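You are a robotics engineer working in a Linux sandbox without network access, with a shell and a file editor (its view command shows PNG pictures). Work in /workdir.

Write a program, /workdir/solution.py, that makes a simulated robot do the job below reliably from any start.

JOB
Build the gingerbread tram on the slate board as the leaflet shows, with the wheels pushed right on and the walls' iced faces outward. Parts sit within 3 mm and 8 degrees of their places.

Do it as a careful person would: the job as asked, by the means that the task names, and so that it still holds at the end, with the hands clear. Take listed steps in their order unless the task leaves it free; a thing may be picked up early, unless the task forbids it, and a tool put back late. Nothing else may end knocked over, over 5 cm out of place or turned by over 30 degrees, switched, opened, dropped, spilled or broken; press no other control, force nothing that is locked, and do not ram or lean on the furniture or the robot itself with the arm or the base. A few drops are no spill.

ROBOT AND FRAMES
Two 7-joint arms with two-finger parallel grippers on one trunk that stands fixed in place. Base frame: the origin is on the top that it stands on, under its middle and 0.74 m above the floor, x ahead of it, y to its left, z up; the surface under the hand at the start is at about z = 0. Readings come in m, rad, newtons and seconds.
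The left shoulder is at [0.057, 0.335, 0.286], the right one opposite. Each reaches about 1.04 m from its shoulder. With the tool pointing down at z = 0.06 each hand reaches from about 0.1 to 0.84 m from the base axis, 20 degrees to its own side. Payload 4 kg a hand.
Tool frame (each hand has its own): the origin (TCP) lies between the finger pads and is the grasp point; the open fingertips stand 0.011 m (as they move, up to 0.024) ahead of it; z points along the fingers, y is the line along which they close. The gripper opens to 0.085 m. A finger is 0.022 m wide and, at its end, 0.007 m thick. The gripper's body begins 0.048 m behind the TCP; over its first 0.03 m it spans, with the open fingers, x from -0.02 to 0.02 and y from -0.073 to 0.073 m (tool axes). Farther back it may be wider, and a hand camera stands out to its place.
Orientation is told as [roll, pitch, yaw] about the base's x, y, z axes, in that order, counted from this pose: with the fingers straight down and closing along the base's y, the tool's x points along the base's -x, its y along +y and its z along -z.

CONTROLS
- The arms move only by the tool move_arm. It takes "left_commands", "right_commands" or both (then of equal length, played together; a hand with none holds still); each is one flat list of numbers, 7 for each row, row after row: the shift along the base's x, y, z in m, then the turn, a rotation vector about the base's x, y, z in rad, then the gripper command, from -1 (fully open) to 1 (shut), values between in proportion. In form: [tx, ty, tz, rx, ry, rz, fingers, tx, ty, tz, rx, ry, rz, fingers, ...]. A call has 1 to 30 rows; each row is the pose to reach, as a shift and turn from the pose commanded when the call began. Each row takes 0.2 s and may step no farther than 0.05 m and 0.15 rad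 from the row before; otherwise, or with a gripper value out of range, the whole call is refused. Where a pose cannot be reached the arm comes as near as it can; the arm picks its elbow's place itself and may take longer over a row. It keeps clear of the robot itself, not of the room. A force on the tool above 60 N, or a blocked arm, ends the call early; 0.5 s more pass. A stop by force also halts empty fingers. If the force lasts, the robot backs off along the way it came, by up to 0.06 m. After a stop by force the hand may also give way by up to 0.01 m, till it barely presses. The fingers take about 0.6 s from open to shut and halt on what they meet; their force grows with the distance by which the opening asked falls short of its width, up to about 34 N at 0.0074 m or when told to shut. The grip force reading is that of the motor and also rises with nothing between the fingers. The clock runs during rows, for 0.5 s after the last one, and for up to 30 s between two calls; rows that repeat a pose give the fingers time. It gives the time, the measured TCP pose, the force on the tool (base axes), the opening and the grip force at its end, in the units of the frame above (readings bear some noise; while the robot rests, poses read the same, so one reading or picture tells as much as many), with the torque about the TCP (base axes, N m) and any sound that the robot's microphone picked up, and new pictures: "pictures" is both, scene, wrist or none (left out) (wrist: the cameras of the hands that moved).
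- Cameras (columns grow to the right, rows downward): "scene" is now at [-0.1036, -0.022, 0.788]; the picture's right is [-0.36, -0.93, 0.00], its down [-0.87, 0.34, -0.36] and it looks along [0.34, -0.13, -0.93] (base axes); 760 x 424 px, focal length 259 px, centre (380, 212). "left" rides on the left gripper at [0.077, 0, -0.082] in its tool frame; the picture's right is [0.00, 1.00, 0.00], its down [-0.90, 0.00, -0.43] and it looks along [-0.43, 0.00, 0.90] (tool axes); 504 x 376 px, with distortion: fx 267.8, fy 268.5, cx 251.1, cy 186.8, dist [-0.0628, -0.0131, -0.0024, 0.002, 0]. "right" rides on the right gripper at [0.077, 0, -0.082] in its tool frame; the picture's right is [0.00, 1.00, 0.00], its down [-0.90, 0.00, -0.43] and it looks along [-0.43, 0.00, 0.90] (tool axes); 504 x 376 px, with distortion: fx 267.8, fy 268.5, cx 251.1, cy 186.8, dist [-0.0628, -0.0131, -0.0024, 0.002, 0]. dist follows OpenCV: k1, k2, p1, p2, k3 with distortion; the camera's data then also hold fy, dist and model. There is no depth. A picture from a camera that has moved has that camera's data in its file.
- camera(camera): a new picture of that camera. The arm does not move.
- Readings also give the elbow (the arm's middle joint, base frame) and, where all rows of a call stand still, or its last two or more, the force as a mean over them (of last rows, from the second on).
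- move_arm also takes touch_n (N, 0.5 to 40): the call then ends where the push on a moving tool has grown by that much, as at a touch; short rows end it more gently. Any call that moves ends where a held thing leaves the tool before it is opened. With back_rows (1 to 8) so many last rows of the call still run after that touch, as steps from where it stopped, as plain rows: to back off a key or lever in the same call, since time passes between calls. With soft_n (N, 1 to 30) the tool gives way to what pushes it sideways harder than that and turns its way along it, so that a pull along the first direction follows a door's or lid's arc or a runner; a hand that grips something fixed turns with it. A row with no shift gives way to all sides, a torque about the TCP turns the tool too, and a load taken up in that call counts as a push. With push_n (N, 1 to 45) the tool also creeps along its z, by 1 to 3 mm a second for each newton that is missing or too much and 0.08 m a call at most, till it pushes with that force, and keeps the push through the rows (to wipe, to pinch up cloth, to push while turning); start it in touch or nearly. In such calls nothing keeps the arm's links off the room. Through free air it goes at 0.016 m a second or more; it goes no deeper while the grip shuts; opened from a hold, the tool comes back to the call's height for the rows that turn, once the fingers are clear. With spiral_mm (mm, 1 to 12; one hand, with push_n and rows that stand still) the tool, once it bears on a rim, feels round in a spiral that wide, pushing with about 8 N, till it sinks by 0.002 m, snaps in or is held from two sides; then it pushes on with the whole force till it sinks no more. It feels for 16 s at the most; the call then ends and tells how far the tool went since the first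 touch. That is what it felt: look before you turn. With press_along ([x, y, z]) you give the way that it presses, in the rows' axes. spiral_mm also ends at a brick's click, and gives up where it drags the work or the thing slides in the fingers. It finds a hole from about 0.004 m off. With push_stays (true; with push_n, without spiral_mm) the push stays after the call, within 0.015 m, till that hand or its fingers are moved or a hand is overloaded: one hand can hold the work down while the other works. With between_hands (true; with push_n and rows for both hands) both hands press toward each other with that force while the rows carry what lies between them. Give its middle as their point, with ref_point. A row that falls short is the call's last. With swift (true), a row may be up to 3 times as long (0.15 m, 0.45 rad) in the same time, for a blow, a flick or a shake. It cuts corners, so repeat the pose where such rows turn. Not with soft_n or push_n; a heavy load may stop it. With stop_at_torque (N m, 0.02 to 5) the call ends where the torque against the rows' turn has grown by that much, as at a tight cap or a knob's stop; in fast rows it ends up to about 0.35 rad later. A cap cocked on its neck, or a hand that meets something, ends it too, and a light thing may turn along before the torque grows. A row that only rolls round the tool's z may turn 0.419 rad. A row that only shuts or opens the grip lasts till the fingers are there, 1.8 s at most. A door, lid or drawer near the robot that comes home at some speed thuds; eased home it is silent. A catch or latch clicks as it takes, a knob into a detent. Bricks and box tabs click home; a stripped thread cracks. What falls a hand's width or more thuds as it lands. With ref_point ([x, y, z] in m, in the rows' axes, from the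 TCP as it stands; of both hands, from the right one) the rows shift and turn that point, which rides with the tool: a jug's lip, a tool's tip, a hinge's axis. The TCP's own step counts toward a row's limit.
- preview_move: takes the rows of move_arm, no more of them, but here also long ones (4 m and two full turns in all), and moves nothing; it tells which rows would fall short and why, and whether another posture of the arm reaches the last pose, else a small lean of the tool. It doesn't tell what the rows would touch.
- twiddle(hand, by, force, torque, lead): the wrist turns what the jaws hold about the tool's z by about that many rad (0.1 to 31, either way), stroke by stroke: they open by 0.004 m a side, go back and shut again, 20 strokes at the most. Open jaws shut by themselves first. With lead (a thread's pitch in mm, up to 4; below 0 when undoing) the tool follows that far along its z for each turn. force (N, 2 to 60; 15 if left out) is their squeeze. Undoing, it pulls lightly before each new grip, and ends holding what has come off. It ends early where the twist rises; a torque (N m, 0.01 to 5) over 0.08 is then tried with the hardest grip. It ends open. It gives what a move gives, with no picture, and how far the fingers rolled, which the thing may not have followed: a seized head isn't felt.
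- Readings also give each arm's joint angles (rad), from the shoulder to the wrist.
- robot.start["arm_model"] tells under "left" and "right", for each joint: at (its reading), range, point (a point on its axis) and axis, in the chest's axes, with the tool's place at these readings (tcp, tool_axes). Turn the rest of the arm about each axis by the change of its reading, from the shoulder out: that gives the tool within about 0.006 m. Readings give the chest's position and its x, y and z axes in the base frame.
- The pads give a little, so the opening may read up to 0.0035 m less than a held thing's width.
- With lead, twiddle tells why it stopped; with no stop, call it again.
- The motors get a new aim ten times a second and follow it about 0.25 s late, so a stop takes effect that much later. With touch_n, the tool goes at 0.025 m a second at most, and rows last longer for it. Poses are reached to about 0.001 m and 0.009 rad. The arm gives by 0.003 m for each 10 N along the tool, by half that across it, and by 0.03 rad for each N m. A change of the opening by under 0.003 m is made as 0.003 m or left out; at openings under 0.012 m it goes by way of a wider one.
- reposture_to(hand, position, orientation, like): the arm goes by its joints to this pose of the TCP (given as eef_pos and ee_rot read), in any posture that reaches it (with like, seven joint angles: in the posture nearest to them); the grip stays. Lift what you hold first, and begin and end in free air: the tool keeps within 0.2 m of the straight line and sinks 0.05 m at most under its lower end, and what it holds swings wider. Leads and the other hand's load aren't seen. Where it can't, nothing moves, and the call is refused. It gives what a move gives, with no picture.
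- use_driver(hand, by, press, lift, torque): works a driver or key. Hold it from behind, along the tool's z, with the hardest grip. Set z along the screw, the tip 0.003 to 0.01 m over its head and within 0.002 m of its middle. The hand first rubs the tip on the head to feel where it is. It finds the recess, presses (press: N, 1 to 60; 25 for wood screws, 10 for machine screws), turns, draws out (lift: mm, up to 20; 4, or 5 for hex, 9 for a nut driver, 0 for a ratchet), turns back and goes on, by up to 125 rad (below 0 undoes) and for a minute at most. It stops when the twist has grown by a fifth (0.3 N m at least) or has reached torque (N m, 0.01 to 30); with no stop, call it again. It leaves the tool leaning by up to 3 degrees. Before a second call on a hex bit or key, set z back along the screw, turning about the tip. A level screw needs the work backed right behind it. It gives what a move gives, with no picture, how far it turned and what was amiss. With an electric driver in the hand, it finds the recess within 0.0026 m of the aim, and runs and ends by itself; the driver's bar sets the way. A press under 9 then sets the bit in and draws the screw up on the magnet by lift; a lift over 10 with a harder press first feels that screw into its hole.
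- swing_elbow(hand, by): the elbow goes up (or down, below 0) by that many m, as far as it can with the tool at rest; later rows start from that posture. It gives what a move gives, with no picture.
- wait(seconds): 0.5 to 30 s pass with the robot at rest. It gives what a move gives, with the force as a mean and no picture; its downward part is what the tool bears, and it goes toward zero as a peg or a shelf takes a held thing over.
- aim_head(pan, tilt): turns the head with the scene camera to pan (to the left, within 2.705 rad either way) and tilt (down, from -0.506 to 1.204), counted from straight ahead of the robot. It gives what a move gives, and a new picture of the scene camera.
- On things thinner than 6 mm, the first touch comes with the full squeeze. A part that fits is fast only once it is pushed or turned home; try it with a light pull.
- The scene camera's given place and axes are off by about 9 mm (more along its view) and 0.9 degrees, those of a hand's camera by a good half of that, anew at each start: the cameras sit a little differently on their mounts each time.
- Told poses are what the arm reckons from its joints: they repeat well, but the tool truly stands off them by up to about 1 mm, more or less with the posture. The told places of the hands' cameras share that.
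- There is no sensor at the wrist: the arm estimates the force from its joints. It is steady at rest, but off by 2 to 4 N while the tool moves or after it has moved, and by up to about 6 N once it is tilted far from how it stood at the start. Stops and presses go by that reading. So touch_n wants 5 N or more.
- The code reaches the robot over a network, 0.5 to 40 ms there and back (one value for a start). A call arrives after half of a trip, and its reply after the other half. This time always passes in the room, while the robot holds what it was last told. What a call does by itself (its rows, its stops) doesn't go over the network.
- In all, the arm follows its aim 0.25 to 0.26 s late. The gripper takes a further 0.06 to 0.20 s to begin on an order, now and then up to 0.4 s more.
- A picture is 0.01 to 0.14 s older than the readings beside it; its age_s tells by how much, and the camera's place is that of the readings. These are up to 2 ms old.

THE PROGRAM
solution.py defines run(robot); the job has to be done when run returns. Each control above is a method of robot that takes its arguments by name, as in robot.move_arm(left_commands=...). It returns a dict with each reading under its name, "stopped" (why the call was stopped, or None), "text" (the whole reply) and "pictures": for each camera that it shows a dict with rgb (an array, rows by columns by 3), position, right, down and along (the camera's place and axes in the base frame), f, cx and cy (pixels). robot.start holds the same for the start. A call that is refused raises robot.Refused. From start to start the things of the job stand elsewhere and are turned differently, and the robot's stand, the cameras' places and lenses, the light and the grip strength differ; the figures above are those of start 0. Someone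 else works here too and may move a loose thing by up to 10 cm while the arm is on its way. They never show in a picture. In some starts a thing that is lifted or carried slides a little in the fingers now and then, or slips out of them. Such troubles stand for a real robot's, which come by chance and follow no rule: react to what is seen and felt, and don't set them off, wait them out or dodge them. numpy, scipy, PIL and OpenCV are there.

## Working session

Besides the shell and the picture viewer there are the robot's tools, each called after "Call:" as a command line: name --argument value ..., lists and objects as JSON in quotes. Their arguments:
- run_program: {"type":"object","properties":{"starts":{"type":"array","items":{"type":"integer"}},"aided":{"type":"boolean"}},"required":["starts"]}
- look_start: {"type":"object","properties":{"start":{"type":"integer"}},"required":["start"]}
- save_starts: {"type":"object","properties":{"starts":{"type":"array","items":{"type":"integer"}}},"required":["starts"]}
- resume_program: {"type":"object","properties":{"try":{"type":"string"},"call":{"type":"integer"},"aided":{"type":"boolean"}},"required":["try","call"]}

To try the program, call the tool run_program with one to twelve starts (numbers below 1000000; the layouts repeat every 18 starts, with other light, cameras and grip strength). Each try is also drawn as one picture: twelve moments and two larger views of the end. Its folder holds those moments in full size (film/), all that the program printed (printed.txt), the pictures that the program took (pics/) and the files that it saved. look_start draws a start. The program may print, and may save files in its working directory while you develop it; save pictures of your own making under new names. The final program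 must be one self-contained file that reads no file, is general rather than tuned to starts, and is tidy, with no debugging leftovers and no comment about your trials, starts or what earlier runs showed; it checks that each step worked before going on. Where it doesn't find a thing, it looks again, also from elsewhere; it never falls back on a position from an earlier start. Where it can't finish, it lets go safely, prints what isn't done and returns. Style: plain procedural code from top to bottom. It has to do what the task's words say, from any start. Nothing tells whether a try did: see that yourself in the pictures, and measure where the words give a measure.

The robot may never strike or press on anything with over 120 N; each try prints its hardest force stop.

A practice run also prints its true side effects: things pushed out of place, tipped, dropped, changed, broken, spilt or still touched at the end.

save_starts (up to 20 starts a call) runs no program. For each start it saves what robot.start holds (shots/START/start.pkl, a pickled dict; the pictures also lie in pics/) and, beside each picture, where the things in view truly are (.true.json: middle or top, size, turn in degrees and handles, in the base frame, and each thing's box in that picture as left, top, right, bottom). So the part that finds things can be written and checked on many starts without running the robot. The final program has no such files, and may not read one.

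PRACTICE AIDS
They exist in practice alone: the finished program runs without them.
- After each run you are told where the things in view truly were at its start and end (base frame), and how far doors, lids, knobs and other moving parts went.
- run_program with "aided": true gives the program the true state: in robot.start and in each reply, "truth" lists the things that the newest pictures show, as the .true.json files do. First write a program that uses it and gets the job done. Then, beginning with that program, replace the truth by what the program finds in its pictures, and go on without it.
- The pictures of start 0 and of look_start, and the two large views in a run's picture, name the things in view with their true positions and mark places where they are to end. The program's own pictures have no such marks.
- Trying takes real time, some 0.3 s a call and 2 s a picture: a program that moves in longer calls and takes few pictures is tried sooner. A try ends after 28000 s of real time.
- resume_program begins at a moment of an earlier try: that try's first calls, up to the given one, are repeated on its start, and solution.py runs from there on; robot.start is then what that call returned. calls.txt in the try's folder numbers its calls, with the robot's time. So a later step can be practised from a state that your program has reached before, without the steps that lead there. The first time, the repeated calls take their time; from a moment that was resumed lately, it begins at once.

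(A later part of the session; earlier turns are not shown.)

```bash
cd /workdir; cat src/d_move.py src/e_world.py
```

```text
# ---------------------------------------------------------------- the arms

HANDS = ('left', 'right')
SIDE = {'left': 1, 'right': -1}
UP = np.array([0.0, 0.0, 1.0])
TRAVEL_HEIGHT = 0.27
FULLY_OPEN = 0.085
NOW = {}
AIM = {}
OPENING = {hand: FULLY_OPEN for hand in HANDS}
MOUNT = {camera: np.eye(4) for camera in (*HANDS, 'scene')}


class Trouble(Exception):
    """A step has not worked."""


class Refusal(Trouble):
    """The robot has refused a call, and nothing has moved."""


class Unseen(Trouble):
    """A search of the whole table has not found a thing."""


def call(control, **arguments):
    try:
        NOW.update(getattr(NOW['robot'], control)(**arguments))
    except NOW['robot'].Refused as refusal:
        raise Refusal(str(refusal))
    return NOW.get('stopped')


def other(hand):
    return HANDS[hand == 'left']


def tool(hand):
    roll, pitch, yaw = NOW[hand + '_ee_rot']
    return frame(*NOW[hand + '_eef_pos'], yaw, pitch, roll) @ DOWN


def shifted(pose, shift):
    return frame(*shift) @ pose


def way_between(start, goal):
    """Shift and rotation vector from one pose to another, in the base's axes."""
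    return np.r_[goal[:3, 3] - start[:3, 3], Rotation.from_matrix(goal[:3, :3] @ start[:3, :3].T).as_rotvec()]


def arm_at(hand, joints):
    """The places of the joints and the pose of the tool at these joint angles."""
    arm = NOW['arm_model'][hand]
    pose, points = frame(*NOW['chest position']), []
    for angle, rest, point, axis in zip(joints, arm['at'], arm['point'], arm['axis']):
        turn = nudge([0, 0, 0, *np.multiply(axis, angle - rest)])
        turn[:3, 3] = point - turn[:3, :3] @ point
        points.append(place(pose, point))
        pose = pose @ turn
    end = frame(*arm['tcp'])
    end[:3, :3] = np.transpose(arm['tool_axes'])
    return np.array(points), pose @ end


def posture(hand, goal):
    """Joint angles for a tool pose, elbow up and away from the joints' ends, and how awkward they are (over 1: no use)."""
    arm = NOW['arm_model'][hand]
    limits = np.transpose(arm['range']) + np.outer(BOTH, [0.2, 0.1, 0.2, 0.07, 0.2, 0.1, 0.25])
    x, y = goal[:2, 3] - 0.3 * goal[:2, 2] - arm['point'][0][:2]
    bearing = SIDE[hand] * np.arctan2(y, x)
    seed = [-bearing, 0.6, 0, 1.6, 0, 0.9, wrap(np.pi + bearing - SIDE[hand] * yaw_of(goal @ DOWN))]

    def faults(joints):
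        return np.r_[way_between(arm_at(hand, joints)[1], goal) * ([400] * 3 + [150] * 3), 0.4 * joints[[2, 4]]]

    best = least_squares(faults, np.clip(seed, limits[0] + 0.01, limits[1] - 0.01), bounds=limits, max_nfev=25, ftol=1e-3)
    points = arm_at(hand, best.x)[0]
    links = np.vstack([np.linspace(points[3], points[5], 12), np.linspace(points[5], goal[:3, 3] - 0.08 * goal[:3, 2], 8)])
    return best.x, norm(best.fun) + max(0, 0.13 - norm(links[:, :2] + np.outer(links[:, 2], [0.08, 0])).min()) * 40


def rows_through(hand, goals, step):
    """Rows from the commanded pose straight through the goals, with one more to come to rest."""
    ways = [np.zeros(6)]
    for goal in goals:
        way = way_between(AIM[hand], goal)
        count = max(norm((way - ways[-1])[:3]) / step, norm((way - ways[-1])[3:]) / 0.13)
        ways += list(np.linspace(ways[-1], way, int(min(count, 28 // len(goals) - 1)) + 2)[1:])
    fingers = 1 - 2 * OPENING[hand] / FULLY_OPEN
    return {hand + '_commands': [float(value) for way in ways[1:] + ways[-1:] for value in (*way, fingers)]}


def move(hand, *goals, step=0.04, **options):
    """Moves the tool and keeps track of the commanded pose. Gives the reason for a stop, if any."""
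    start, line = AIM[hand], (goals[-1] - AIM[hand])[:3, 3]
    stopped = call('move_arm', **rows_through(hand, goals, step), **options)
    AIM[hand] = goals[-1]
    if stopped and 'touch_n' in options:
        AIM[hand] = shifted(goals[-1], line * ((tool(hand) - start)[:3, 3] @ line / (line @ line) - 1))
    if 'push_n' in options or norm((tool(hand) - AIM[hand])[:3, 3]) > (3 * MM if stopped else 15 * MM):
        AIM[hand] = tool(hand)
    return stopped


def go(hand, *goals, **options):
    """A move through free air that has to arrive."""
    for _ in range(2):
        stopped = move(hand, *goals, **options)
        left = way_between(tool(hand), goals[-1])
        if stopped:
            raise Trouble(stopped)
        if norm(left[:3]) < 2 * MM and norm(left[3:]) < 0.025:
            return
        NOTE('short', left / MM)
        AIM[hand], goals = tool(hand), goals[-1:]
    raise Trouble('a pose was not reached')


def set_fingers(hand, opening):
    OPENING[hand] = np.clip(opening, 0, FULLY_OPEN)
    move(hand, AIM[hand])
    return NOW[hand + '_grip_width']


def holding(hand):
    """Whether something keeps the fingers from the opening that they were asked for."""
    return NOW[hand + '_grip_width'] > OPENING[hand] + 1.5 * MM or NOW[hand + '_finger_force'] > 5


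def raised(pose, height):
    return shifted(pose, UP * max(height - pose[2, 3], 0))


def above(pose, height):
    return shifted(pose, UP * height)


def behind(pose, distance, aside=0.0):
    """The tool pose drawn back along the fingers, and moved along the line on which they close."""
    return pose @ frame(y=aside, z=-distance)


def tilt(pose):
    return np.arccos(np.clip(-pose[2, 2], -1, 1))


def reposture(hand, goal):
    """Goes by the joints over to above the goal. False if the arm finds no way."""
    high = raised(goal, TRAVEL_HEIGHT)
    yaw = yaw_of(high @ DOWN)
    lean = frame(yaw=-yaw) @ high @ DOWN
    try:
        stopped = call('reposture_to', hand=hand, position=high[:3, 3].tolist(), like=posture(hand, goal)[0].tolist(),
                       orientation=[*np.arctan2(-lean[[1, 2], [2, 0]], lean[[1, 0], [1, 0]]).tolist(), float(yaw)])
    except Refusal:
        return False
    AIM[hand] = tool(hand) if stopped else high
    if stopped:
        raise Trouble(stopped)
    return True


def preview(hand, *goals):
    call('preview_move', **rows_through(hand, goals, 0.1))
    if 'fall short' in NOW['text']:
        NOTE('preview', NOW['text'][:200])
        raise Refusal(f'the {hand} arm cannot get there')


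def swing(hand, goal):
    """Goes up and over to above the goal; if need be, by way of a pose in front of the shoulder, and on in stages."""
    if tool(hand)[2, 3] < TRAVEL_HEIGHT - 0.02 and move(hand, raised(AIM[hand], TRAVEL_HEIGHT)):
        raise Trouble(NOW['stopped'])
    if not reposture(hand, goal):
        NOTE('detour')
        reposture(hand, frame(0.4, SIDE[hand] * 0.2, 0.36, -SIDE[hand] * 0.5) @ DOWN)
        if not reposture(hand, goal):
            NOTE('detour by rows')
            stages = np.linspace(NOW[hand + '_joint angles'], posture(hand, goal)[0], 5)[1:-1]
            for stage in [*(arm_at(hand, joints)[1] for joints in stages), goal]:
                preview(hand, raised(stage, TRAVEL_HEIGHT))
                go(hand, raised(stage, TRAVEL_HEIGHT))


def park(hand):
    spot = frame(0.25, SIDE[hand] * 0.6, 0.36, -SIDE[hand] * 1.2) @ DOWN
    if norm(tool(hand)[:3, 3] - spot[:3, 3]) > 0.03:
        swing(hand, spot)


def travel(hand, goal, *later):
    """Takes the hand to the goal, in a posture from which it can go on to the later poses."""
    park(other(hand))
    swing(hand, goal)
    preview(hand, goal, *later)
    if goal[2, 3] < TRAVEL_HEIGHT:
        go(hand, goal)


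# ---------------------------------------------------------------- where things are

NOWHERE = frame(9.0)
HALF_TURN = at(yaw=180)
TABLE_SPOTS = [(x, s * y) for x, y in ((0.42, 0.2), (0.15, 0.15), (0.28, 0.48)) for s in BOTH]
SOLID, POSE, CARRIER = {}, {}, {}
for stand, (stand_solid, contents) in STANDING.items():
    SOLID.update({stand: stand_solid, **{name: solid for name, (solid, _) in contents.items()}})
    POSE.update({stand: NOWHERE, **{name: NOWHERE @ own for name, (_, own) in contents.items()}})
    CARRIER.update({name: stand for name in contents})

# How far a fit may stray from its guess: three shifts, then three turns.
ROUGHLY = [15 * MM, 15 * MM, 3 * MM, 0.008, 0.008, 0.15]
ON_TABLE = [3 * MM, 3 * MM, 1.5 * MM, 0.004, 0.004, 0.03]
SLIGHTLY = [0.6 * MM] * 3 + [0.003, 0.003, 0.004]
SHOVED = [4 * MM, 4 * MM, 0.4 * MM, 0.002, 0.002, 0.03]
SEATED = [1 * MM, 1 * MM, 0.5 * MM, 0.02, 0.02, 0.02]
PINCHED = [0.6 * MM, 1.2 * MM, 0.6 * MM, 0.004, 0.01, 0.004]
SLIDING = [2.5 * MM, 0.7 * MM, 3 * MM, 0.004, 0.08, 0.004]
TUMBLED = [10 * MM] * 3 + [0.2] * 3


def lost(name):
    return POSE[name][0, 3] > NOWHERE[0, 3] / 2


def load_of(carrier):
    return [name for name in CARRIER if CARRIER[name] == carrier]


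def group(name):
    """The thing that stands on the table with this one in it, followed by all that it carries."""
    root = CARRIER.get(name, name)
    return [root] + load_of(root)


def as_rigid(names):
    return [(SOLID[name], inv(POSE[names[0]]) @ POSE[name]) for name in names]


def all_but(names):
    return [(SOLID[name], POSE[name]) for name in POSE if name not in names and CARRIER.get(name) not in HANDS]


def put(names, pose):
    """Notes that the first of these things is at this pose, and the others with it."""
    change = pose @ inv(POSE[names[0]])
    POSE.update({name: change @ POSE[name] for name in names})


def least_gap(centres, radii, bodies):
    """The least gap between a heap of balls and the bodies, the robot or the table; below 0 where they overlap."""
    gaps = list(centres[:, 2] - radii)
    for solid, pose in [*bodies, (ROBOT_POSTS, np.eye(4))]:
        own = place(inv(pose), centres)
        near = norm(own - own.clip(solid['low'], solid['high'])) < radii + 0.01
        for p, (centre, radius) in itertools.product(solid['prisms'], zip(own[near], radii[near])):
            u, v, w = centre[p['axes']]
            beside = -cv2.pointPolygonTest(p['start'].astype(np.float32), (u, v), True)
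            beyond = max(p['low'][2] - w, w - p['high'][2])
            gaps.append((np.hypot(beside, beyond) if min(beside, beyond) > 0 else max(beside, beyond)) - radius)
    return min(gaps)


def clearance(pose, opening, bodies, load=()):
    """The least gap around the hand and its load."""
    gap, tip = opening / 2 / MM, fingertip_lead(opening) / MM
    balls = [(x, s * (gap + r), tip - back, r) for s in BOTH for back, r in ((4, 4), (12, 6), (22, 7), (32, 7))
             for x in (r - 11, 0, 11 - r)]
    balls += [(x, s * (gap + y), tip - 0.5, 0.5) for s in BOTH for x in (-10.5, 10.5) for y in (0.5, 6.5)]
    balls += [(0, s * y, z, r) for s in BOTH for y, z, r in ((gap + 16, tip - 48, 16), (52, -66, 22), (18, -68, 20))]
    balls += [(0, 0, -115, 48), (0, 0, -175, 48), (80, 0, -88, 25), (55, 0, -100, 22)]
    balls = np.array(balls + [(*corner / MM, 5) for name in load for corner in corners([(SOLID[name], POSE[name])])]) * MM
    return least_gap(place(pose, balls[:, :3]), balls[:, 3], bodies)


def awkwardness(hand, pose):
    """How hard it is for the hand to come down to this pose (over 1: no use)."""
    return max(posture(hand, p)[1] for p in (pose, raised(pose, TRAVEL_HEIGHT)))


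def free_pose(hand, pose):
    """Whether the hand can take this pose, with room around it and its load."""
    return clearance(pose, FULLY_OPEN, all_but([]), load_of(hand)) > 0.003 and awkwardness(hand, pose) < 1


def lookouts(hand, pose, distance, asides):
    """Those of the poses behind and beside this one that the hand can take."""
    poses = [behind(pose, distance, aside) for aside in asides]
    return [p for p in poses if free_pose(hand, p)] or [behind(pose, distance)]


def look(hand):
    """A picture from the hand's camera, in which the fingers and what they hold are known to be in the way."""
    call('camera', camera=hand)
    view = make_view(NOW['pictures'][hand], MOUNT[hand])
    view['hand'], view['tool'] = hand, tool(hand)
    view['hidden'] = [(SOLID[name], tool(h) @ POSE[name]) for h in HANDS for name in load_of(h)]
    view['hidden'] += [(gripper(NOW[h + '_grip_width']), tool(h)) for h in HANDS] + [(WRIST, tool(other(hand)))]
    return view


def looking_at(point, yaw, height, lean):
    """The upright tool pose whose camera is at this height and sees the point at this angle from straight down."""
    return frame(*point[:2], 0, yaw) @ frame(0.077 - height * np.tan(lean), 0, height - 0.082) @ DOWN


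def look_down_at(point, height=0.38):
    """A picture of a point on the table from above, with the hand that gets there most easily."""
    options = []
    for hand, turn in itertools.product(HANDS, np.radians(range(0, 360, 45))):
        yaw = wrap(yaw_of(POSE['board']) + turn)
        goal = looking_at(point, yaw, height, 0.3)
        cost = awkwardness(hand, goal) + 0.1 * abs(yaw) + 0.5 * abs(np.sin(turn)) - SIDE[hand] * point[1] + len(load_of(hand))
        if clearance(goal, FULLY_OPEN, all_but([]), load_of(hand)) > 0.008:
            options.append((cost, hand, goal))
    for _, hand, goal in sorted(options, key=lambda option: option[0])[:3]:
        try:
            travel(hand, goal)
        except Refusal:
            continue
        if not load_of(hand):
            set_fingers(hand, FULLY_OPEN)
        return look(hand)
    raise Trouble('no hand gets there')


def fit(views, names, spread, reaches=(4, 2, 2), guess=None):
    """Fits the pose of these things as one. The spread counts along level axes."""
    guess = POSE[names[0]] if guess is None else guess
    level = frame(*guess[:3, 3], yaw_of(guess))
    found = refine(views, moved(as_rigid(names), inv(level) @ guess), level, spread, all_but(names), reaches)
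    return dict(found, pose=found['pose'] @ inv(level) @ guess)


def merit(found):
    return found['count'] * found['share']


def shows(views, names, pose):
    """Whether the colours in the pictures bear out that these things are at this pose."""
    share = favour(views, moved(as_rigid(names), pose), [], all_but(names))
    NOTE('  shows', names[0], share)
    return share > 0.6


def convincing(views, names, found):
    """Whether nearly all of the fit's edges are there, or most of them and the colours too, and it isn't a known twin."""
    if any(solid is SOLID[names[0]] and norm((pose - found['pose'])[:3, 3]) < 8 * MM for solid, pose in all_but(names)):
        return False
    if found['share'] > 0.85 and found['count'] >= 60:
        return True
    return found['share'] > 0.5 and found['count'] >= 10 and shows(views, names, found['pose'])


def spot(view, names, last, radius):
    """Finds things that were at the last pose, and may have been shifted and turned since. Gives their fit, or None."""
    best = fit([view], names, ROUGHLY, (8, 4, 2, 2), last)
    if best['share'] < 0.7 or best['count'] < 15:
        attitude = frame(*-last[:2, 3]) @ last
        rest = dict(view, hidden=view['hidden'] + all_but(names))
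        for _, pose in search(rest, moved(as_rigid(names), attitude), last[:2, 3], radius, np.radians(range(-90, 90, 10)))[:4]:
            best = max(best, fit([view], names, ROUGHLY, (10, 6, 3, 2), pose @ attitude), key=merit)
    NOTE('  spot', names[0], as_six(inv(last) @ best['pose']) / MM, best['share'], best['count'])
    return best if convincing([view], names, best) else None


def set_right(view, board_as_seen):
    """The view with its camera moved so that it shows the board where the board is known to be."""
    change = POSE['board'] @ inv(board_as_seen)
    return dict(view, camera=change @ view['camera'], hidden=moved(view['hidden'], change))


def look_from_head():
    """A picture of the whole table, set right by the board once that is known."""
    for hand in HANDS:
        park(hand)
    call('aim_head', pan=0.0, tilt=1.08)
    view = make_view(NOW['pictures']['scene'], np.eye(4))
    found = None if lost('board') else spot(view, group('board'), POSE['board'], 0.04)
    return set_right(view, found['pose']) if found else view


def new_views(points, seen):
    """A new picture of each of these points that a hand can get to."""
    for point in points:
        try:
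            seen.append(look_down_at(point))
        except Trouble as trouble:
            print(f'No picture from there: {trouble}')
            continue
        yield seen[-1]


def close_views(points, seen):
    """The two nearest pictures by the hands that show these points; then a new one."""
    clear = [view for view in seen if 'tool' in view and within(view, project(view, points)).all()
             and np.isinf(cast(view['hidden'], view['camera'][:3, 3], points - view['camera'][:3, 3])[0]).all()]
    yield from sorted(clear, key=lambda view: norm(view['camera'][:3, 3] - points.mean(0)))[:2]
    yield from new_views([points.mean(0)], seen)


def overviews(seen):
    """Pictures of the table to search in: the head's, then the hands'. The head's is kept first among the seen ones."""
    if not seen:
        seen.append(look_from_head())
    yield seen[0]
    yield from new_views(TABLE_SPOTS, seen)


def find(name, seen):
    """Searches the whole table for a thing that stands on it, and makes sure of it with a hand's camera."""
    names = group(name)
    put(names, NOWHERE)
    two_faced = 'wall' in name or name == 'board' and len(names) > 1
    yaws = np.radians(range(-30, 31, 6) if name == 'leaflet' else range(0, 360 if two_faced else 180, 12))
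    for overview in overviews(seen):
        for score, guess in search_table(dict(overview, hidden=overview['hidden'] + all_but(names)), as_rigid(names), yaws):
            NOTE('guess', name, float(score), guess[:2, 3] / MM)
            for view in [overview] if name == 'leaflet' else close_views(corners(moved(as_rigid(names), guess)), seen):
                fits = [spot(view, names, guess @ turn, 0.05) for turn in (np.eye(4), HALF_TURN)[:1 + two_faced]]
                best = max(filter(None, fits), key=merit, default=None)
                if best and best['share'] > 0.65:
                    put(names, best['pose'])
                    return
    raise Unseen(f'the {name} is nowhere to be seen')


def look_around(point, height):
    """Pictures of a point from above and from the corners around it, compared with all that is known to be there."""
    views = [look_down_at(point, height)]
    hand = views[0]['hand']
    middle = AIM[hand]
    for ahead, aside in ((0.2, 0.4), (-0.3, 0.4), (-0.3, -0.4), (0.2, -0.4)):
        corner = middle @ frame(ahead * height, aside * height)
        if all(free_pose(hand, shifted(corner, k * (AIM[hand] - corner)[:3, 3])) for k in (0, 0.33, 0.67)):
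            if move(hand, corner):
                raise Trouble(NOW['stopped'])
            views.append(look(hand))
    SHOW('around', views)
    return [with_gains(view, all_but([])) for view in views]


def fit_fallen(views, name, point):
    """Fits the part, in whatever attitude, around this point. Gives the fit that accounts best for the pictures, or None."""
    def judged(guess):
        found = fit(views, [name], TUMBLED, (5, 3, 2, 2), guess)
        pose = found['pose'][None]
        return dict(found, gain=gain(views, surface, pose[:, :3, :3], pose[:, :3, 3])[0] * found['share'] ** 0.5)

    solid, surface = SOLID[name], skin(SOLID[name])
    middle = frame(*(solid['low'] + solid['high']) / 2)
    fits = [judged(guess) for guess in tumble(views, solid, point)[:10]]
    best = max(fits, key=lambda found: found['gain'])
    fits += [judged(best['pose'] @ middle @ at(yaw=yaw, roll=roll) @ inv(middle)) for yaw in (0, 180) for roll in (0, 180)]
    best = max(fits, key=lambda found: found['gain'])
    NOTE('fallen', name, (round(best['share'], 2), best['count']), place(best['pose'] @ middle, [0, 0, 0]) / MM, 'up', best['pose'][2, :3], [(round(f['share'], 2), int(f['gain'] * 1e4)) for f in fits])
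    return best if best['count'] >= 30 and convincing(views, [name], best) else None


def find_fallen(name, near):
    """Searches for a part that may lie anywhere and anyhow, beginning near this point."""
    for centre in [near, *TABLE_SPOTS]:
        try:
            for point in strays(look_around(centre, 0.38), SOLID[name], centre, 0.25):
                views = look_around(point, point[2] + 0.25)
                SHOW(name + ' close', views)
                for closer in strays(views, SOLID[name], point, 0.12)[:1]:
                    found = fit_fallen(views, name, closer)
                    if found:
                        POSE[name] = found['pose']
                        SHOW(name + ' fallen', views)
                        return
        except Trouble as trouble:
            print(f'No picture from there: {trouble}')
    raise Unseen(f'the {name} is nowhere to be seen')


def calibrate(hand):
    """Learns how the hand's camera sits on its mount from pictures of the board, taken from several sides."""
    views, edges = [], []
    for yaw, height, lean, aside in ((-1.5, 0.36, 0.25, 0), (-0.1, 0.26, 0.4, 0.1),
                                     (1.3, 0.26, 0.25, 0), (-2.9, 0.26, 0.4, -0.1)):
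        centred = looking_at(POSE['board'][:3, 3], SIDE[hand] * yaw, height, lean)
        travel(hand, lookouts(hand, centred, 0, (SIDE[hand] * aside, -SIDE[hand] * aside))[0])
        view = look(hand)
        found = spot(view, ['board'], POSE['board'], 0.12)
        if found is None:
            raise Trouble('the board is not where it was seen')
        found = fit([view], ['board'], [5 * MM] * 3 + [0.03] * 3, guess=found['pose'])
        views.append(view)
        edges.append(match_edges(view, BOARD, found['pose'], view['hidden'], 2))
        POSE['board'] = frame(*found['pose'][:2, 3], 0, yaw_of(found['pose']))

    def errors(x):
        return np.concatenate([misfit(view, found, POSE['board'] @ nudge(x[6:]), view['told'] @ nudge(x[:6]))
                               for view, found in zip(views, edges)])

    x, spread = np.zeros(12), np.array([6 * MM] * 3 + [0.012] * 3 + [20 * MM, 20 * MM, 0.02 * MM, 0.001, 0.001, 0.1])
    for tolerance in (20, 1.5):
        x = solve(errors, np.concatenate([found['weight'] for found in edges]), x, spread, tolerance)
    NOTE('calibrate', hand, x / MM, np.median(np.abs(errors(x))), len(errors(x)))
    if np.mean(np.abs(errors(x)) < 1.5) < 0.85:
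        raise Trouble('the pictures of the board disagree')
    MOUNT[hand] = nudge(x[:6])
    POSE['board'] = POSE['board'] @ nudge(x[6:])
    return [dict(view, camera=view['told'] @ MOUNT[hand]) for view in views]


def survey():
    """Sets both hands' cameras right and finds the things on the table."""
    seen, waiting = [], list(HANDS)
    for _ in range(6):
        try:
            if lost('board'):
                find('board', [])
            while waiting:
                seen += calibrate(waiting[0])
                waiting.pop(0)
            seen.insert(0, look_from_head())
            break
        except Trouble as trouble:
            print(f'Looking again: {trouble}')
            POSE['board'] = NOWHERE
    else:
        raise Trouble('the cameras could not be set right')
    for name in list(STANDING)[1:]:
        try:
            find(name, seen)
        except Trouble as trouble:
            print(f'Left for later: {trouble}')
    SHOW('survey', seen)
```

```bash
cd /workdir; sed -n 1,370p src/f_build.py
```

```text
# ---------------------------------------------------------------- choosing a grip

# 'in': how far from home the part first touches the tram and where it has caught (mm), and the push that it needs (N).
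# 'ends': how far its openings lie from its middle (mm).
# 'holds', best first: the point between the pads, the axis along which they close, the part's width there, how far the
# fingertips may go beyond the point, and by how much they squeeze (mm). The signs and the roof are soft: a firm grip
# would dent them and narrow their slots.
KINDS = {
    'wheel': {'in': (15, 7, 11), 'ends': 0, 'holds': [((0, 0, 0), 'x', 28, 7, 5), ((0, 0, 8), 'y', 11, 10, 5)]},
    'floor': {'in': (13, 7.5, 14), 'ends': 32,
              'holds': [*[((x, 0, 5), 'y', 54, 8, 5) for x in (0, 45, -45)], ((0, 20, 5), 'z', 10, 6, 5)]},
    'end wall': {'in': (14, 6, 12), 'ends': 0,
                 'holds': [((0, 0, 44), 'x', 74, 7, 5), ((0, 0, 56), 'y', 6, 9, 3), ((0, 0, 0), 'y', 6, 9, 3),
                           *[((s * 26, 0, 30), 'z', 60, 7, 5) for s in BOTH]]},
    'side wall': {'in': (60, 22, 12), 'ends': 70,
                  'holds': [*[((x, 0, z), 'y', 6, 14, 3) for z in (53, 7) for x in (0, 40, -40)],
                            *[((x, 0, 30), 'z', 60, 7, 5) for x in (20, -20, 58, -58)]]},
    'roof': {'in': (16, 8, 12), 'ends': 70,
             'holds': [((0, 0, 13), 'y', 30, 6, 2), *[((s * 45, 0, 3), 'y', 56, 8, 3) for s in BOTH],
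                       ((0, 22, 3), 'z', 6, 6, 3)]},
    'sign': {'in': (10, 2, 11), 'ends': 0,
             'holds': [((0, 0, 9), axis, width, 8, 2.5) for axis, width in (('x', 34), ('y', 15), ('z', 18))]},
    'pantograph': {'in': (13, 5, 11), 'ends': 0,
                   'holds': [((0, 0, 24), 'y', 6, 10, 3), ((0, 0, 19), 'slant', 39, 7, 5), ((0, 0, 19), 'x', 50, 7, 5),
                             ((0, 0, 12.5), 'z', 51, 7, 5), ((0, 0, -6), 'x', 16, 4, 5), ((0, 0, -5), 'y', 6, 12, 3)]}}
CLOSING = {'x': at(yaw=90), 'y': at(), 'z': at(roll=90), 'slant': at(pitch=39) @ at(yaw=90)}
ASIDES = (0, 8.3, -8.3, 11.5, -11.5)
OPEN_AIR = frame(1, 0, 1)
LEAST_GRIP, GENTLE_GRIP = 6.5, 8.5
ATTEMPTS = 12
SETBACKS = 6

# Guesses at a slide in the fingers (mm down, degrees of swing), and shifts (mm) for a part that has missed its opening.
SLIDES = [(0, 0), (4, 0), (2, 7), (2, -7), (9, 0), (2, 15), (2, -15), (8, 10), (8, -10), (-5, 0), (0, 25), (0, -25)]
PECKS = [(0, 0), (0, 0), (1.2, 0), (-1.2, 0), (0, 1.1), (0, -1.1), (2.3, 0), (-2.3, 0)]

# The leaflet's steps: the part, its place on the board, and the parts that take it.
STEPS = [*[(f'wheel {k + 1}', at(x, y, 31.4, 0 if y > 0 else 180), ['board'])
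           for k, (x, y) in enumerate(rectangle(64, 39.4))],
         ('floor', at(0, 0, 46), ['board']),
         ('end wall 1', at(70, 0, 56, -90), ['floor']), ('end wall 2', at(-70, 0, 56, 90), ['floor']),
         ('side wall 1', at(0, 23, 56), ['end wall 1', 'end wall 2']),
         ('side wall 2', at(0, -23, 56, 180), ['end wall 1', 'end wall 2']),
         ('roof', at(0, 0, 116), ['end wall 1', 'end wall 2', 'side wall 1', 'side wall 2']),
         ('sign 1', at(70, 0, 122, -90), ['roof', 'end wall 1']), ('sign 2', at(-70, 0, 122, 90), ['roof', 'end wall 2']),
         ('pantograph', at(0, 0, 136), ['roof'])]
PLACE = {'board': np.eye(4), **{name: pose for name, pose, _ in STEPS}}
SUPPORTS = {name: supports for name, _, supports in STEPS}


def kind(name):
    return name.rstrip(' 1234')


def alike_turns(name):
    """The turns that leave the part as it looks."""
    if kind(name) == 'wheel':
        return [at(yaw=yaw, pitch=spin) for yaw in (0, 180) for spin in range(0, 360, 45)]
    return [np.eye(4)] if 'wall' in name else [np.eye(4), HALF_TURN]


def grips(name, hand):
    """Every way for the hand to hold the part. It is cheaper with the camera on the side of the outer face."""
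    for (rank, (centre, axis, width, depth, squeeze)), (k, turn), lean, aside, flip in itertools.product(
            enumerate(KINDS[kind(name)]['holds']), enumerate(alike_turns(name)), range(0, 360, 15), ASIDES, (0, 180)):
        hold = at(*centre) @ CLOSING[axis] @ at(pitch=lean) @ at(aside, yaw=flip) @ DOWN
        hold = behind(hold, fingertip_lead(width * MM) - depth * MM)
        for play in (16, 9):
            yield {'key': (hand, rank, k, lean, aside, flip), 'hand': hand, 'turn': turn, 'hold': hold, 'width': width * MM,
                   'depth': depth * MM, 'opening': min((width + play) * MM, FULLY_OPEN), 'closed': (width - squeeze) * MM,
                   'cost': 0.6 * (rank > 0) + 0.012 * aside ** 2 + 0.3 * (play < 16) + 0.8 * max(-hold[1, 0], 0)}


def cleared(name, grip, stations, obstacles=()):
    """The grip made just shallow enough to touch nothing but the part at each of these poses of it, and its cost then."""
    def gaps(back, openings, own):
        return (clearance(behind(pose @ grip['hold'], back), opening, [*bodies, (SOLID[name], pose @ own)])
                for opening in openings for pose in stations)

    def fits(back):
        return all(gap > 0.7 * MM for gap in gaps(back, (grip['opening'], grip['width'] + 2 * MM), np.eye(4)))

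    back, bodies = grip['depth'], [*all_but([name]), *obstacles]
    if not fits(back):
        return dict(grip, cost=np.inf)
    for step in (8 * MM, 4 * MM, 2 * MM, 1 * MM, 0.5 * MM):
        if back - step > -0.1 * MM and fits(back - step):
            back -= step
    hold = behind(grip['hold'], back)
    room = min(gaps(back + 4 * MM, [grip['opening']], NOWHERE))
    cost = grip['cost'] + 0.6 * (back / grip['depth']) ** 2 + 100 * max(4 * MM - room, 0)
    cost += 2 * sum(awkwardness(grip['hand'], pose @ hold) for pose in stations if pose[2, 3] < OPEN_AIR[2, 3] / 2)
    return dict(grip, hold=hold, cost=cost)


def by_cost(options, judge, limit):
    """The options from the cheapest up. The judge adds the cost that takes long to work out, once an option may be next."""
    queue = sorted((option['cost'], k, False, option) for k, option in enumerate(options))
    while queue and queue[0][0] < limit:
        _, k, judged, option = heapq.heappop(queue)
        if judged:
            yield option
        else:
            option = judge(option)
            heapq.heappush(queue, (option['cost'], k, True, option))


def choose_second_grip(name, first, held):
    """The other hand's best grip, fit for its place, on a part that is held at this pose in the first grip."""
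    end = POSE['board'] @ PLACE[name]
    giving_hand = [(solid, OPEN_AIR) for solid in (gripper(first['width']), gripper(first['opening']), WRIST)]
    options = [dict(grip, cost=grip['cost'] + 3 * tilt(end @ grip['hold']), final=True)
               for grip in grips(name, other(first['hand'])) if tilt(end @ grip['hold']) < 0.6]
    return next(by_cost(options, lambda grip: cleared(name, grip, [OPEN_AIR @ held @ grip['turn'], end], giving_hand), 4), None)


def choose_grip(name, tried):
    """The best hand and hold for the part as it lies: one that also reaches its place, or else one to pass it on from."""
    options, end = [], POSE['board'] @ PLACE[name]
    for grip in itertools.chain(*(grips(name, hand) for hand in HANDS)):
        start = POSE[name] @ grip['turn']
        leans = tilt(start @ grip['hold']), tilt(end @ grip['hold'])
        cost = grip['cost'] + 1.5 * leans[0] + 0.5 * abs(start[1, 3] - SIDE[grip['hand']] * 0.3) + 0.4 * tried.count(grip['key'])
        if leans[0] < 0.9:
            options.append(dict(grip, cost=cost + 2.5, final=False))
        if leans[0] < 0.9 and leans[1] < 0.6:
            options.append(dict(grip, cost=cost + 1.5 * leans[1], final=True))
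    for grip in by_cost(options, lambda grip: cleared(name, grip, [POSE[name] @ grip['turn'], end][:1 + grip['final']]), 9):
        if grip['final'] or choose_second_grip(name, grip, inv(grip['turn'] @ grip['hold'])):
            NOTE('grip', name, grip['key'], grip['cost'], grip['final'], grip['hold'][:3, 3] / MM)
            return grip
    return None


# ---------------------------------------------------------------- taking a part

def lose(name):
    CARRIER.pop(name, None)
    POSE[name] = NOWHERE


def close_on(name, grip, pose):
    """Brings the open fingers round the part, which is at this pose, and closes them gently."""
    hand, goal = grip['hand'], pose @ grip['hold']
    move(hand, goal, step=0.005, touch_n=10)
    if norm((tool(hand) - goal)[:3, 3]) > 3 * MM:
        raise Trouble(f'the fingers have met something on their way to the {name}')
    width = set_fingers(hand, grip['closed'])
    NOTE('width', width / MM, NOW[hand + '_finger_force'], NOW[hand + '_ft_force'])
    if NOW[hand + '_finger_force'] < LEAST_GRIP:
        squeeze = max(width - OPENING[hand], MM) * GENTLE_GRIP / max(NOW[hand + '_finger_force'], 2.5)
        set_fingers(hand, width + 3 * MM)
        width = set_fingers(hand, width - squeeze)
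        NOTE('firmer', width / MM, NOW[hand + '_finger_force'])
    if not holding(hand) or width > grip['width'] + 2 * MM:
        raise Trouble(f'the fingers have missed the {name}')
    POSE[name], CARRIER[name] = inv(tool(hand)) @ pose, hand


def measure(name, hand, hold, hover):
    """Finds the part anew from beside and above it, as someone may have moved it or its holder."""
    names, planned = group(name), POSE[name] @ hold
    aside = 0.06 * np.sign(planned[:3, 1] @ POSE[name][:3, 1] + 0.5)
    travel(hand, lookouts(hand, planned, 0.08, (aside, -aside))[0], planned)
    views = [look(hand)]
    found = spot(views[0], names, POSE[names[0]], 0.13)
    if found is None:
        SHOW(name + ' unseen', views)
        put(names, NOWHERE)
        raise Trouble(f'the {names[0]} is not where it was seen')
    put(names, found['pose'])
    change = way_between(planned, POSE[name] @ hold)
    if norm(change[:3]) > 10 * MM or norm(change[3:]) > 0.15:
        raise Trouble(f'the {names[0]} has been moved')
    turned = POSE[name] @ HALF_TURN
    if 'wall holder' in names[0] and favour(views, [(SOLID[name], turned)], [(SOLID[name], POSE[name])], all_but([name])) > 0.5:
        POSE[name] = turned
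        raise Trouble(f'the {name} has its iced face the other way')

    go(hand, behind(POSE[name] @ hold, max(hover, 0.07)), behind(POSE[name] @ hold, hover))
    views.append(look(hand))
    if fit(views[1:], names, ON_TABLE)['share'] < 0.4:
        SHOW(name + ' gone', views)
        raise Trouble(f'the {names[0]} has been moved')
    put(names, fit(views, names, ON_TABLE)['pose'])
    found = fit(views, [name], SEATED)
    NOTE('part', name, as_six(inv(POSE[name]) @ found['pose']) / MM, found['share'], found['count'], 'z', POSE[names[0]][2, 3] / MM)
    if found['share'] < 0.5:
        SHOW(name + ' unclear', views)
        lose(name)
        raise Trouble(f'the {name} is not as expected')
    POSE[name] = found['pose']
    SHOW(name + ' pick', views)


def pick(name, grip, just_seen):
    """Takes the part and lifts it. One that has just been seen from all round needs only a glance."""
    hand, hold = grip['hand'], grip['turn'] @ grip['hold']
    hover = fingertip_lead(grip['opening']) + 8 * MM - corners([(SOLID[name], inv(hold))])[:, 2].min()
    OPENING[hand] = grip['opening']
    if just_seen:
        travel(hand, behind(POSE[name] @ hold, max(hover, 0.07)), POSE[name] @ hold)
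        go(hand, behind(POSE[name] @ hold, hover))
        found = fit([look(hand)], [name], SEATED, (6, 3, 2))
        NOTE('glance', name, as_six(inv(POSE[name]) @ found['pose']) / MM, found['share'], found['count'])
        if found['share'] > 0.6:
            POSE[name] = found['pose']
    else:
        measure(name, hand, hold, hover)
    grip['from'], grip['holder'] = POSE[name] @ grip['turn'], CARRIER.get(name)
    go(hand, behind(POSE[name] @ hold, hover))
    close_on(name, grip, grip['from'])
    go(hand, above(AIM[hand], 0.025), step=0.004)


def release(hand):
    """Opens the fingers a little and draws them back from whatever they held."""
    for name in load_of(hand):
        POSE[name] = tool(hand) @ POSE[name] if holding(hand) else NOWHERE
        del CARRIER[name]
    set_fingers(hand, max(NOW[hand + '_grip_width'] + 9 * MM, 15 * MM))
    move(hand, behind(AIM[hand], 0.05), step=0.015)


def meetings(name, giver, grip):
    """Poses high over the table in which the giver can hold the part out and the other hand can take this grip, best first."""
    def judge(option):
        poses = (giver, option['give']), (grip['hand'], option['take'])
        if min(clearance(pose, FULLY_OPEN, all_but([]), load_of(hand)) for hand, pose in poses) < 0.01:
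            return dict(option, cost=np.inf)
        strain = sum(posture(hand, behind(pose, back))[1] for hand, pose in poses for back in (0, 0.12))
        return dict(option, cost=option['cost'] + strain)

    options = []
    for heading, lean, spin in itertools.product((60, 90, 120), (55, 80), range(0, 360, 45)):
        give = frame(0.38, 0, 0.29) @ at(yaw=SIDE[giver] * heading) @ at(pitch=lean) @ at(yaw=spin) @ DOWN
        take = give @ POSE[name] @ grip['turn'] @ grip['hold']
        options.append({'give': give, 'take': take, 'cost': tilt(take)})
    return by_cost(options, judge, 6)


def hand_over(name, old):
    """Passes the part to the other hand, in a grip that suits its place. Gives that grip."""
    giver, taker = old['hand'], other(old['hand'])
    go(giver, raised(AIM[giver], TRAVEL_HEIGHT))
    follow(name, giver, [look(giver)])
    grip = choose_second_grip(name, old, POSE[name])
    for meeting in itertools.islice(meetings(name, giver, grip), 8) if grip else ():
        give, take = meeting['give'], meeting['take']
        NOTE('second grip', grip['key'], grip['cost'], meeting['cost'])
        OPENING[taker] = grip['opening']
        try:
            travel(giver, behind(give, 0.12), give)
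            swing(taker, behind(take, 0.12))
            preview(taker, take)
            break
        except Refusal as refusal:
            print(f'No handing over there: {refusal}')
    else:
        raise Trouble(f'the other hand has no way to take the {name}')

    go(giver, give)
    go(taker, behind(take, 0.05))
    SHOW(name + ' meet', [look(taker), look(giver)])
    try:
        close_on(name, grip, tool(giver) @ POSE[name] @ grip['turn'])
    except Trouble:
        release(taker)
        raise
    set_fingers(giver, old['opening'])
    move(giver, behind(give, 0.12), step=0.015)
    bottom = corners([(SOLID[name], old['from'])])[:, 2].min()
    grip['from'] = frame(*old['from'][:2, 3], bottom - SOLID[name]['low'][2], yaw_of(POSE['board'] @ PLACE[name]))
    return grip


def thin(hand):
    """Whether the hand holds a part by its faces, so that its own camera sees only a narrow side."""
    return NOW[hand + '_grip_width'] < 20 * MM


def look_across(hand):
    """A picture of the hand's load over the tram, taken from the side by the other hand, if it can get there."""
    watcher, centre = other(hand), tool(hand)
    if norm((tool(watcher) - centre)[:3, 3]) > 0.3:
        options = []
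        for yaw in -SIDE[watcher] * np.radians(range(40, 141, 20)):
            pose = raised(frame(*centre[:3, 3], yaw) @ frame(-0.16, 0, 0.12, pitch=-0.35) @ DOWN, TRAVEL_HEIGHT)
            if clearance(pose, FULLY_OPEN, all_but([])) > 0.01:
                options.append((posture(watcher, pose)[1] + 2 * abs(pose[:3, 1] @ centre[:3, 1]) ** 2, pose))
        for _, pose in sorted(options, key=lambda option: option[0])[:3]:
            OPENING[watcher] = FULLY_OPEN
            try:
                swing(watcher, pose)
                break
            except Trouble as trouble:
                print(f'No picture from there: {trouble}')
        else:
            return []
    view = look(watcher)
    found = fit([view], group('board'), ON_TABLE, (6, 3, 2, 2))
    NOTE('across', as_six(inv(POSE['board']) @ found['pose']) / MM, found['share'], found['count'])
    return [set_right(view, found['pose'])] if found['share'] > 0.5 else []


def follow(name, hand, views):
    """Fits the part's pose in the fingers, where it may have slid or swung between the pads. False if it can't be made out."""
    if not holding(hand):
        raise Trouble(f'the {name} has slipped out of the fingers')
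    pads = behind(views[0]['tool'], 8 * MM - fingertip_lead(NOW[hand + '_grip_width']))
    part, others = [(SOLID[name], inv(pads) @ views[0]['tool'] @ POSE[name])], all_but([])
    bare = [dict(view, hidden=[body for body in view['hidden'] if body[0] is not SOLID[name]]) for view in views]
    best = steady = refine(bare, part, pads, PINCHED, others, (4, 2, 2))
    edge_on = thin(hand) and len(views) == 1
    for k, (depth, pitch) in enumerate([] if edge_on else SLIDES):
        if best['share'] > (0.9 if k < 4 else 0.65):
            break
        slid = refine(bare, part, pads @ at(z=depth, pitch=pitch), SLIDING, others, (9, 4, 2, 2))
        if (merit(slid) > max(1.15 * merit(steady), merit(best)) and slid['share'] > 0.5
                and favour(bare, moved(part, slid['pose']), moved(part, steady['pose']), others) > 0.5):
            best = slid
    NOTE('held' if best is steady else 'SLID', name, as_six(inv(pads) @ best['pose']) / MM, best['share'], best['count'], steady['share'], len(views))
    POSE[name] = inv(views[0]['tool']) @ best['pose'] @ part[0][1]
    return edge_on or best['share'] > 0.45 or best['share'] > 0.3 and favour(bare, moved(part, best['pose']), [], others) > 0.7


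def pushes(name):
    """Level pushes on the part's sides that nothing blocks, first those that leave the most room around it."""
    def room(way):
        return np.minimum(obstacles.query((points + way)[:, :2])[0], 0.02).mean()

    def judge(option):
        deepest = min(least_gap(points + k * option['way'], np.zeros(len(points)), others) for k in (0.3, 0.65, 1))
        return option if deepest > resting - 2 * MM else dict(option, cost=np.inf)

    others, (points, _, areas) = all_but([name]), skin(SOLID[name])
    points, sideways = place(POSE[name], points), areas @ POSE[name][:3, :3].T / norm(areas)[:, None] * (1, 1, 0)
    edges = edge_points(others)
    obstacles = KDTree(edges[edges[:, 2] > points[:, 2].min() + 4 * MM, :2])
    resting, options = least_gap(points, np.zeros(len(points)), others), []
    flanks = {(*(point // 0.012), *side.round(1)): (point, side) for point, side in zip(points, sideways) if norm(side) > 0.6}
    for (point, side), length, slant in itertools.product(flanks.values(), (0.025, 0.05, 0.085), (0, 35, -35)):
        way = place(at(yaw=slant), -length * side / norm(side))
        lever = abs(np.cross(point - points.mean(0), way)[2]) / length
        if np.all((point + 2 * way)[:2].clip(*TABLE) == (point + 2 * way)[:2]):
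            options.append({'point': point, 'way': way, 'cost': 0.012 * length + 0.1 * lever + 0.002 * bool(slant) - room(way)})
    return by_cost(options, judge, 0.01 - room(0))


def push_clear(name):
    """Pushes a fallen part away from whatever hems it in, with the shut fingers."""
    def judge(option):
        pose = option['pose']
        if (any(clearance(behind(pose, back), 0, all_but([])) < 1 * MM for back in (0, 0.015, 0.04))
                or any(clearance(shifted(pose, k * way), 0, all_but([name])) < 1 * MM for k in (0.4, 0.8, 1.2))):
            return dict(option, cost=np.inf)
        return dict(option, cost=option['cost'] + sum(awkwardness(option['hand'], p) for p in (pose, shifted(pose, way))))

    for option in itertools.islice(pushes(name), 100):
        point, way = option['point'], option['way']
        tips = frame(*point, np.arctan2(way[1], way[0])) @ at(-18, 0, -1)
        leans = [(0, 0, 0), (3, 0, 0), (4, -20, 0), (4, 0, 20), (4, 0, -20), (6, 0, 35), (6, 0, -35)]
        options = [{'hand': hand, 'pose': tips @ at(z=z, pitch=pitch, roll=roll) @ at(yaw=yaw) @ behind(DOWN, fingertip_lead(0)),
                    'cost': z / 10 + 0.2 * (yaw % 180 == 0) + 0.5 * abs(point[1] - SIDE[hand] * 0.3)}
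                   for hand, (z, pitch, roll), yaw in itertools.product(HANDS, leans, range(0, 360, 90))]
        best = next(by_cost(options, judge, 2.5), None)
        if best:
            break
```

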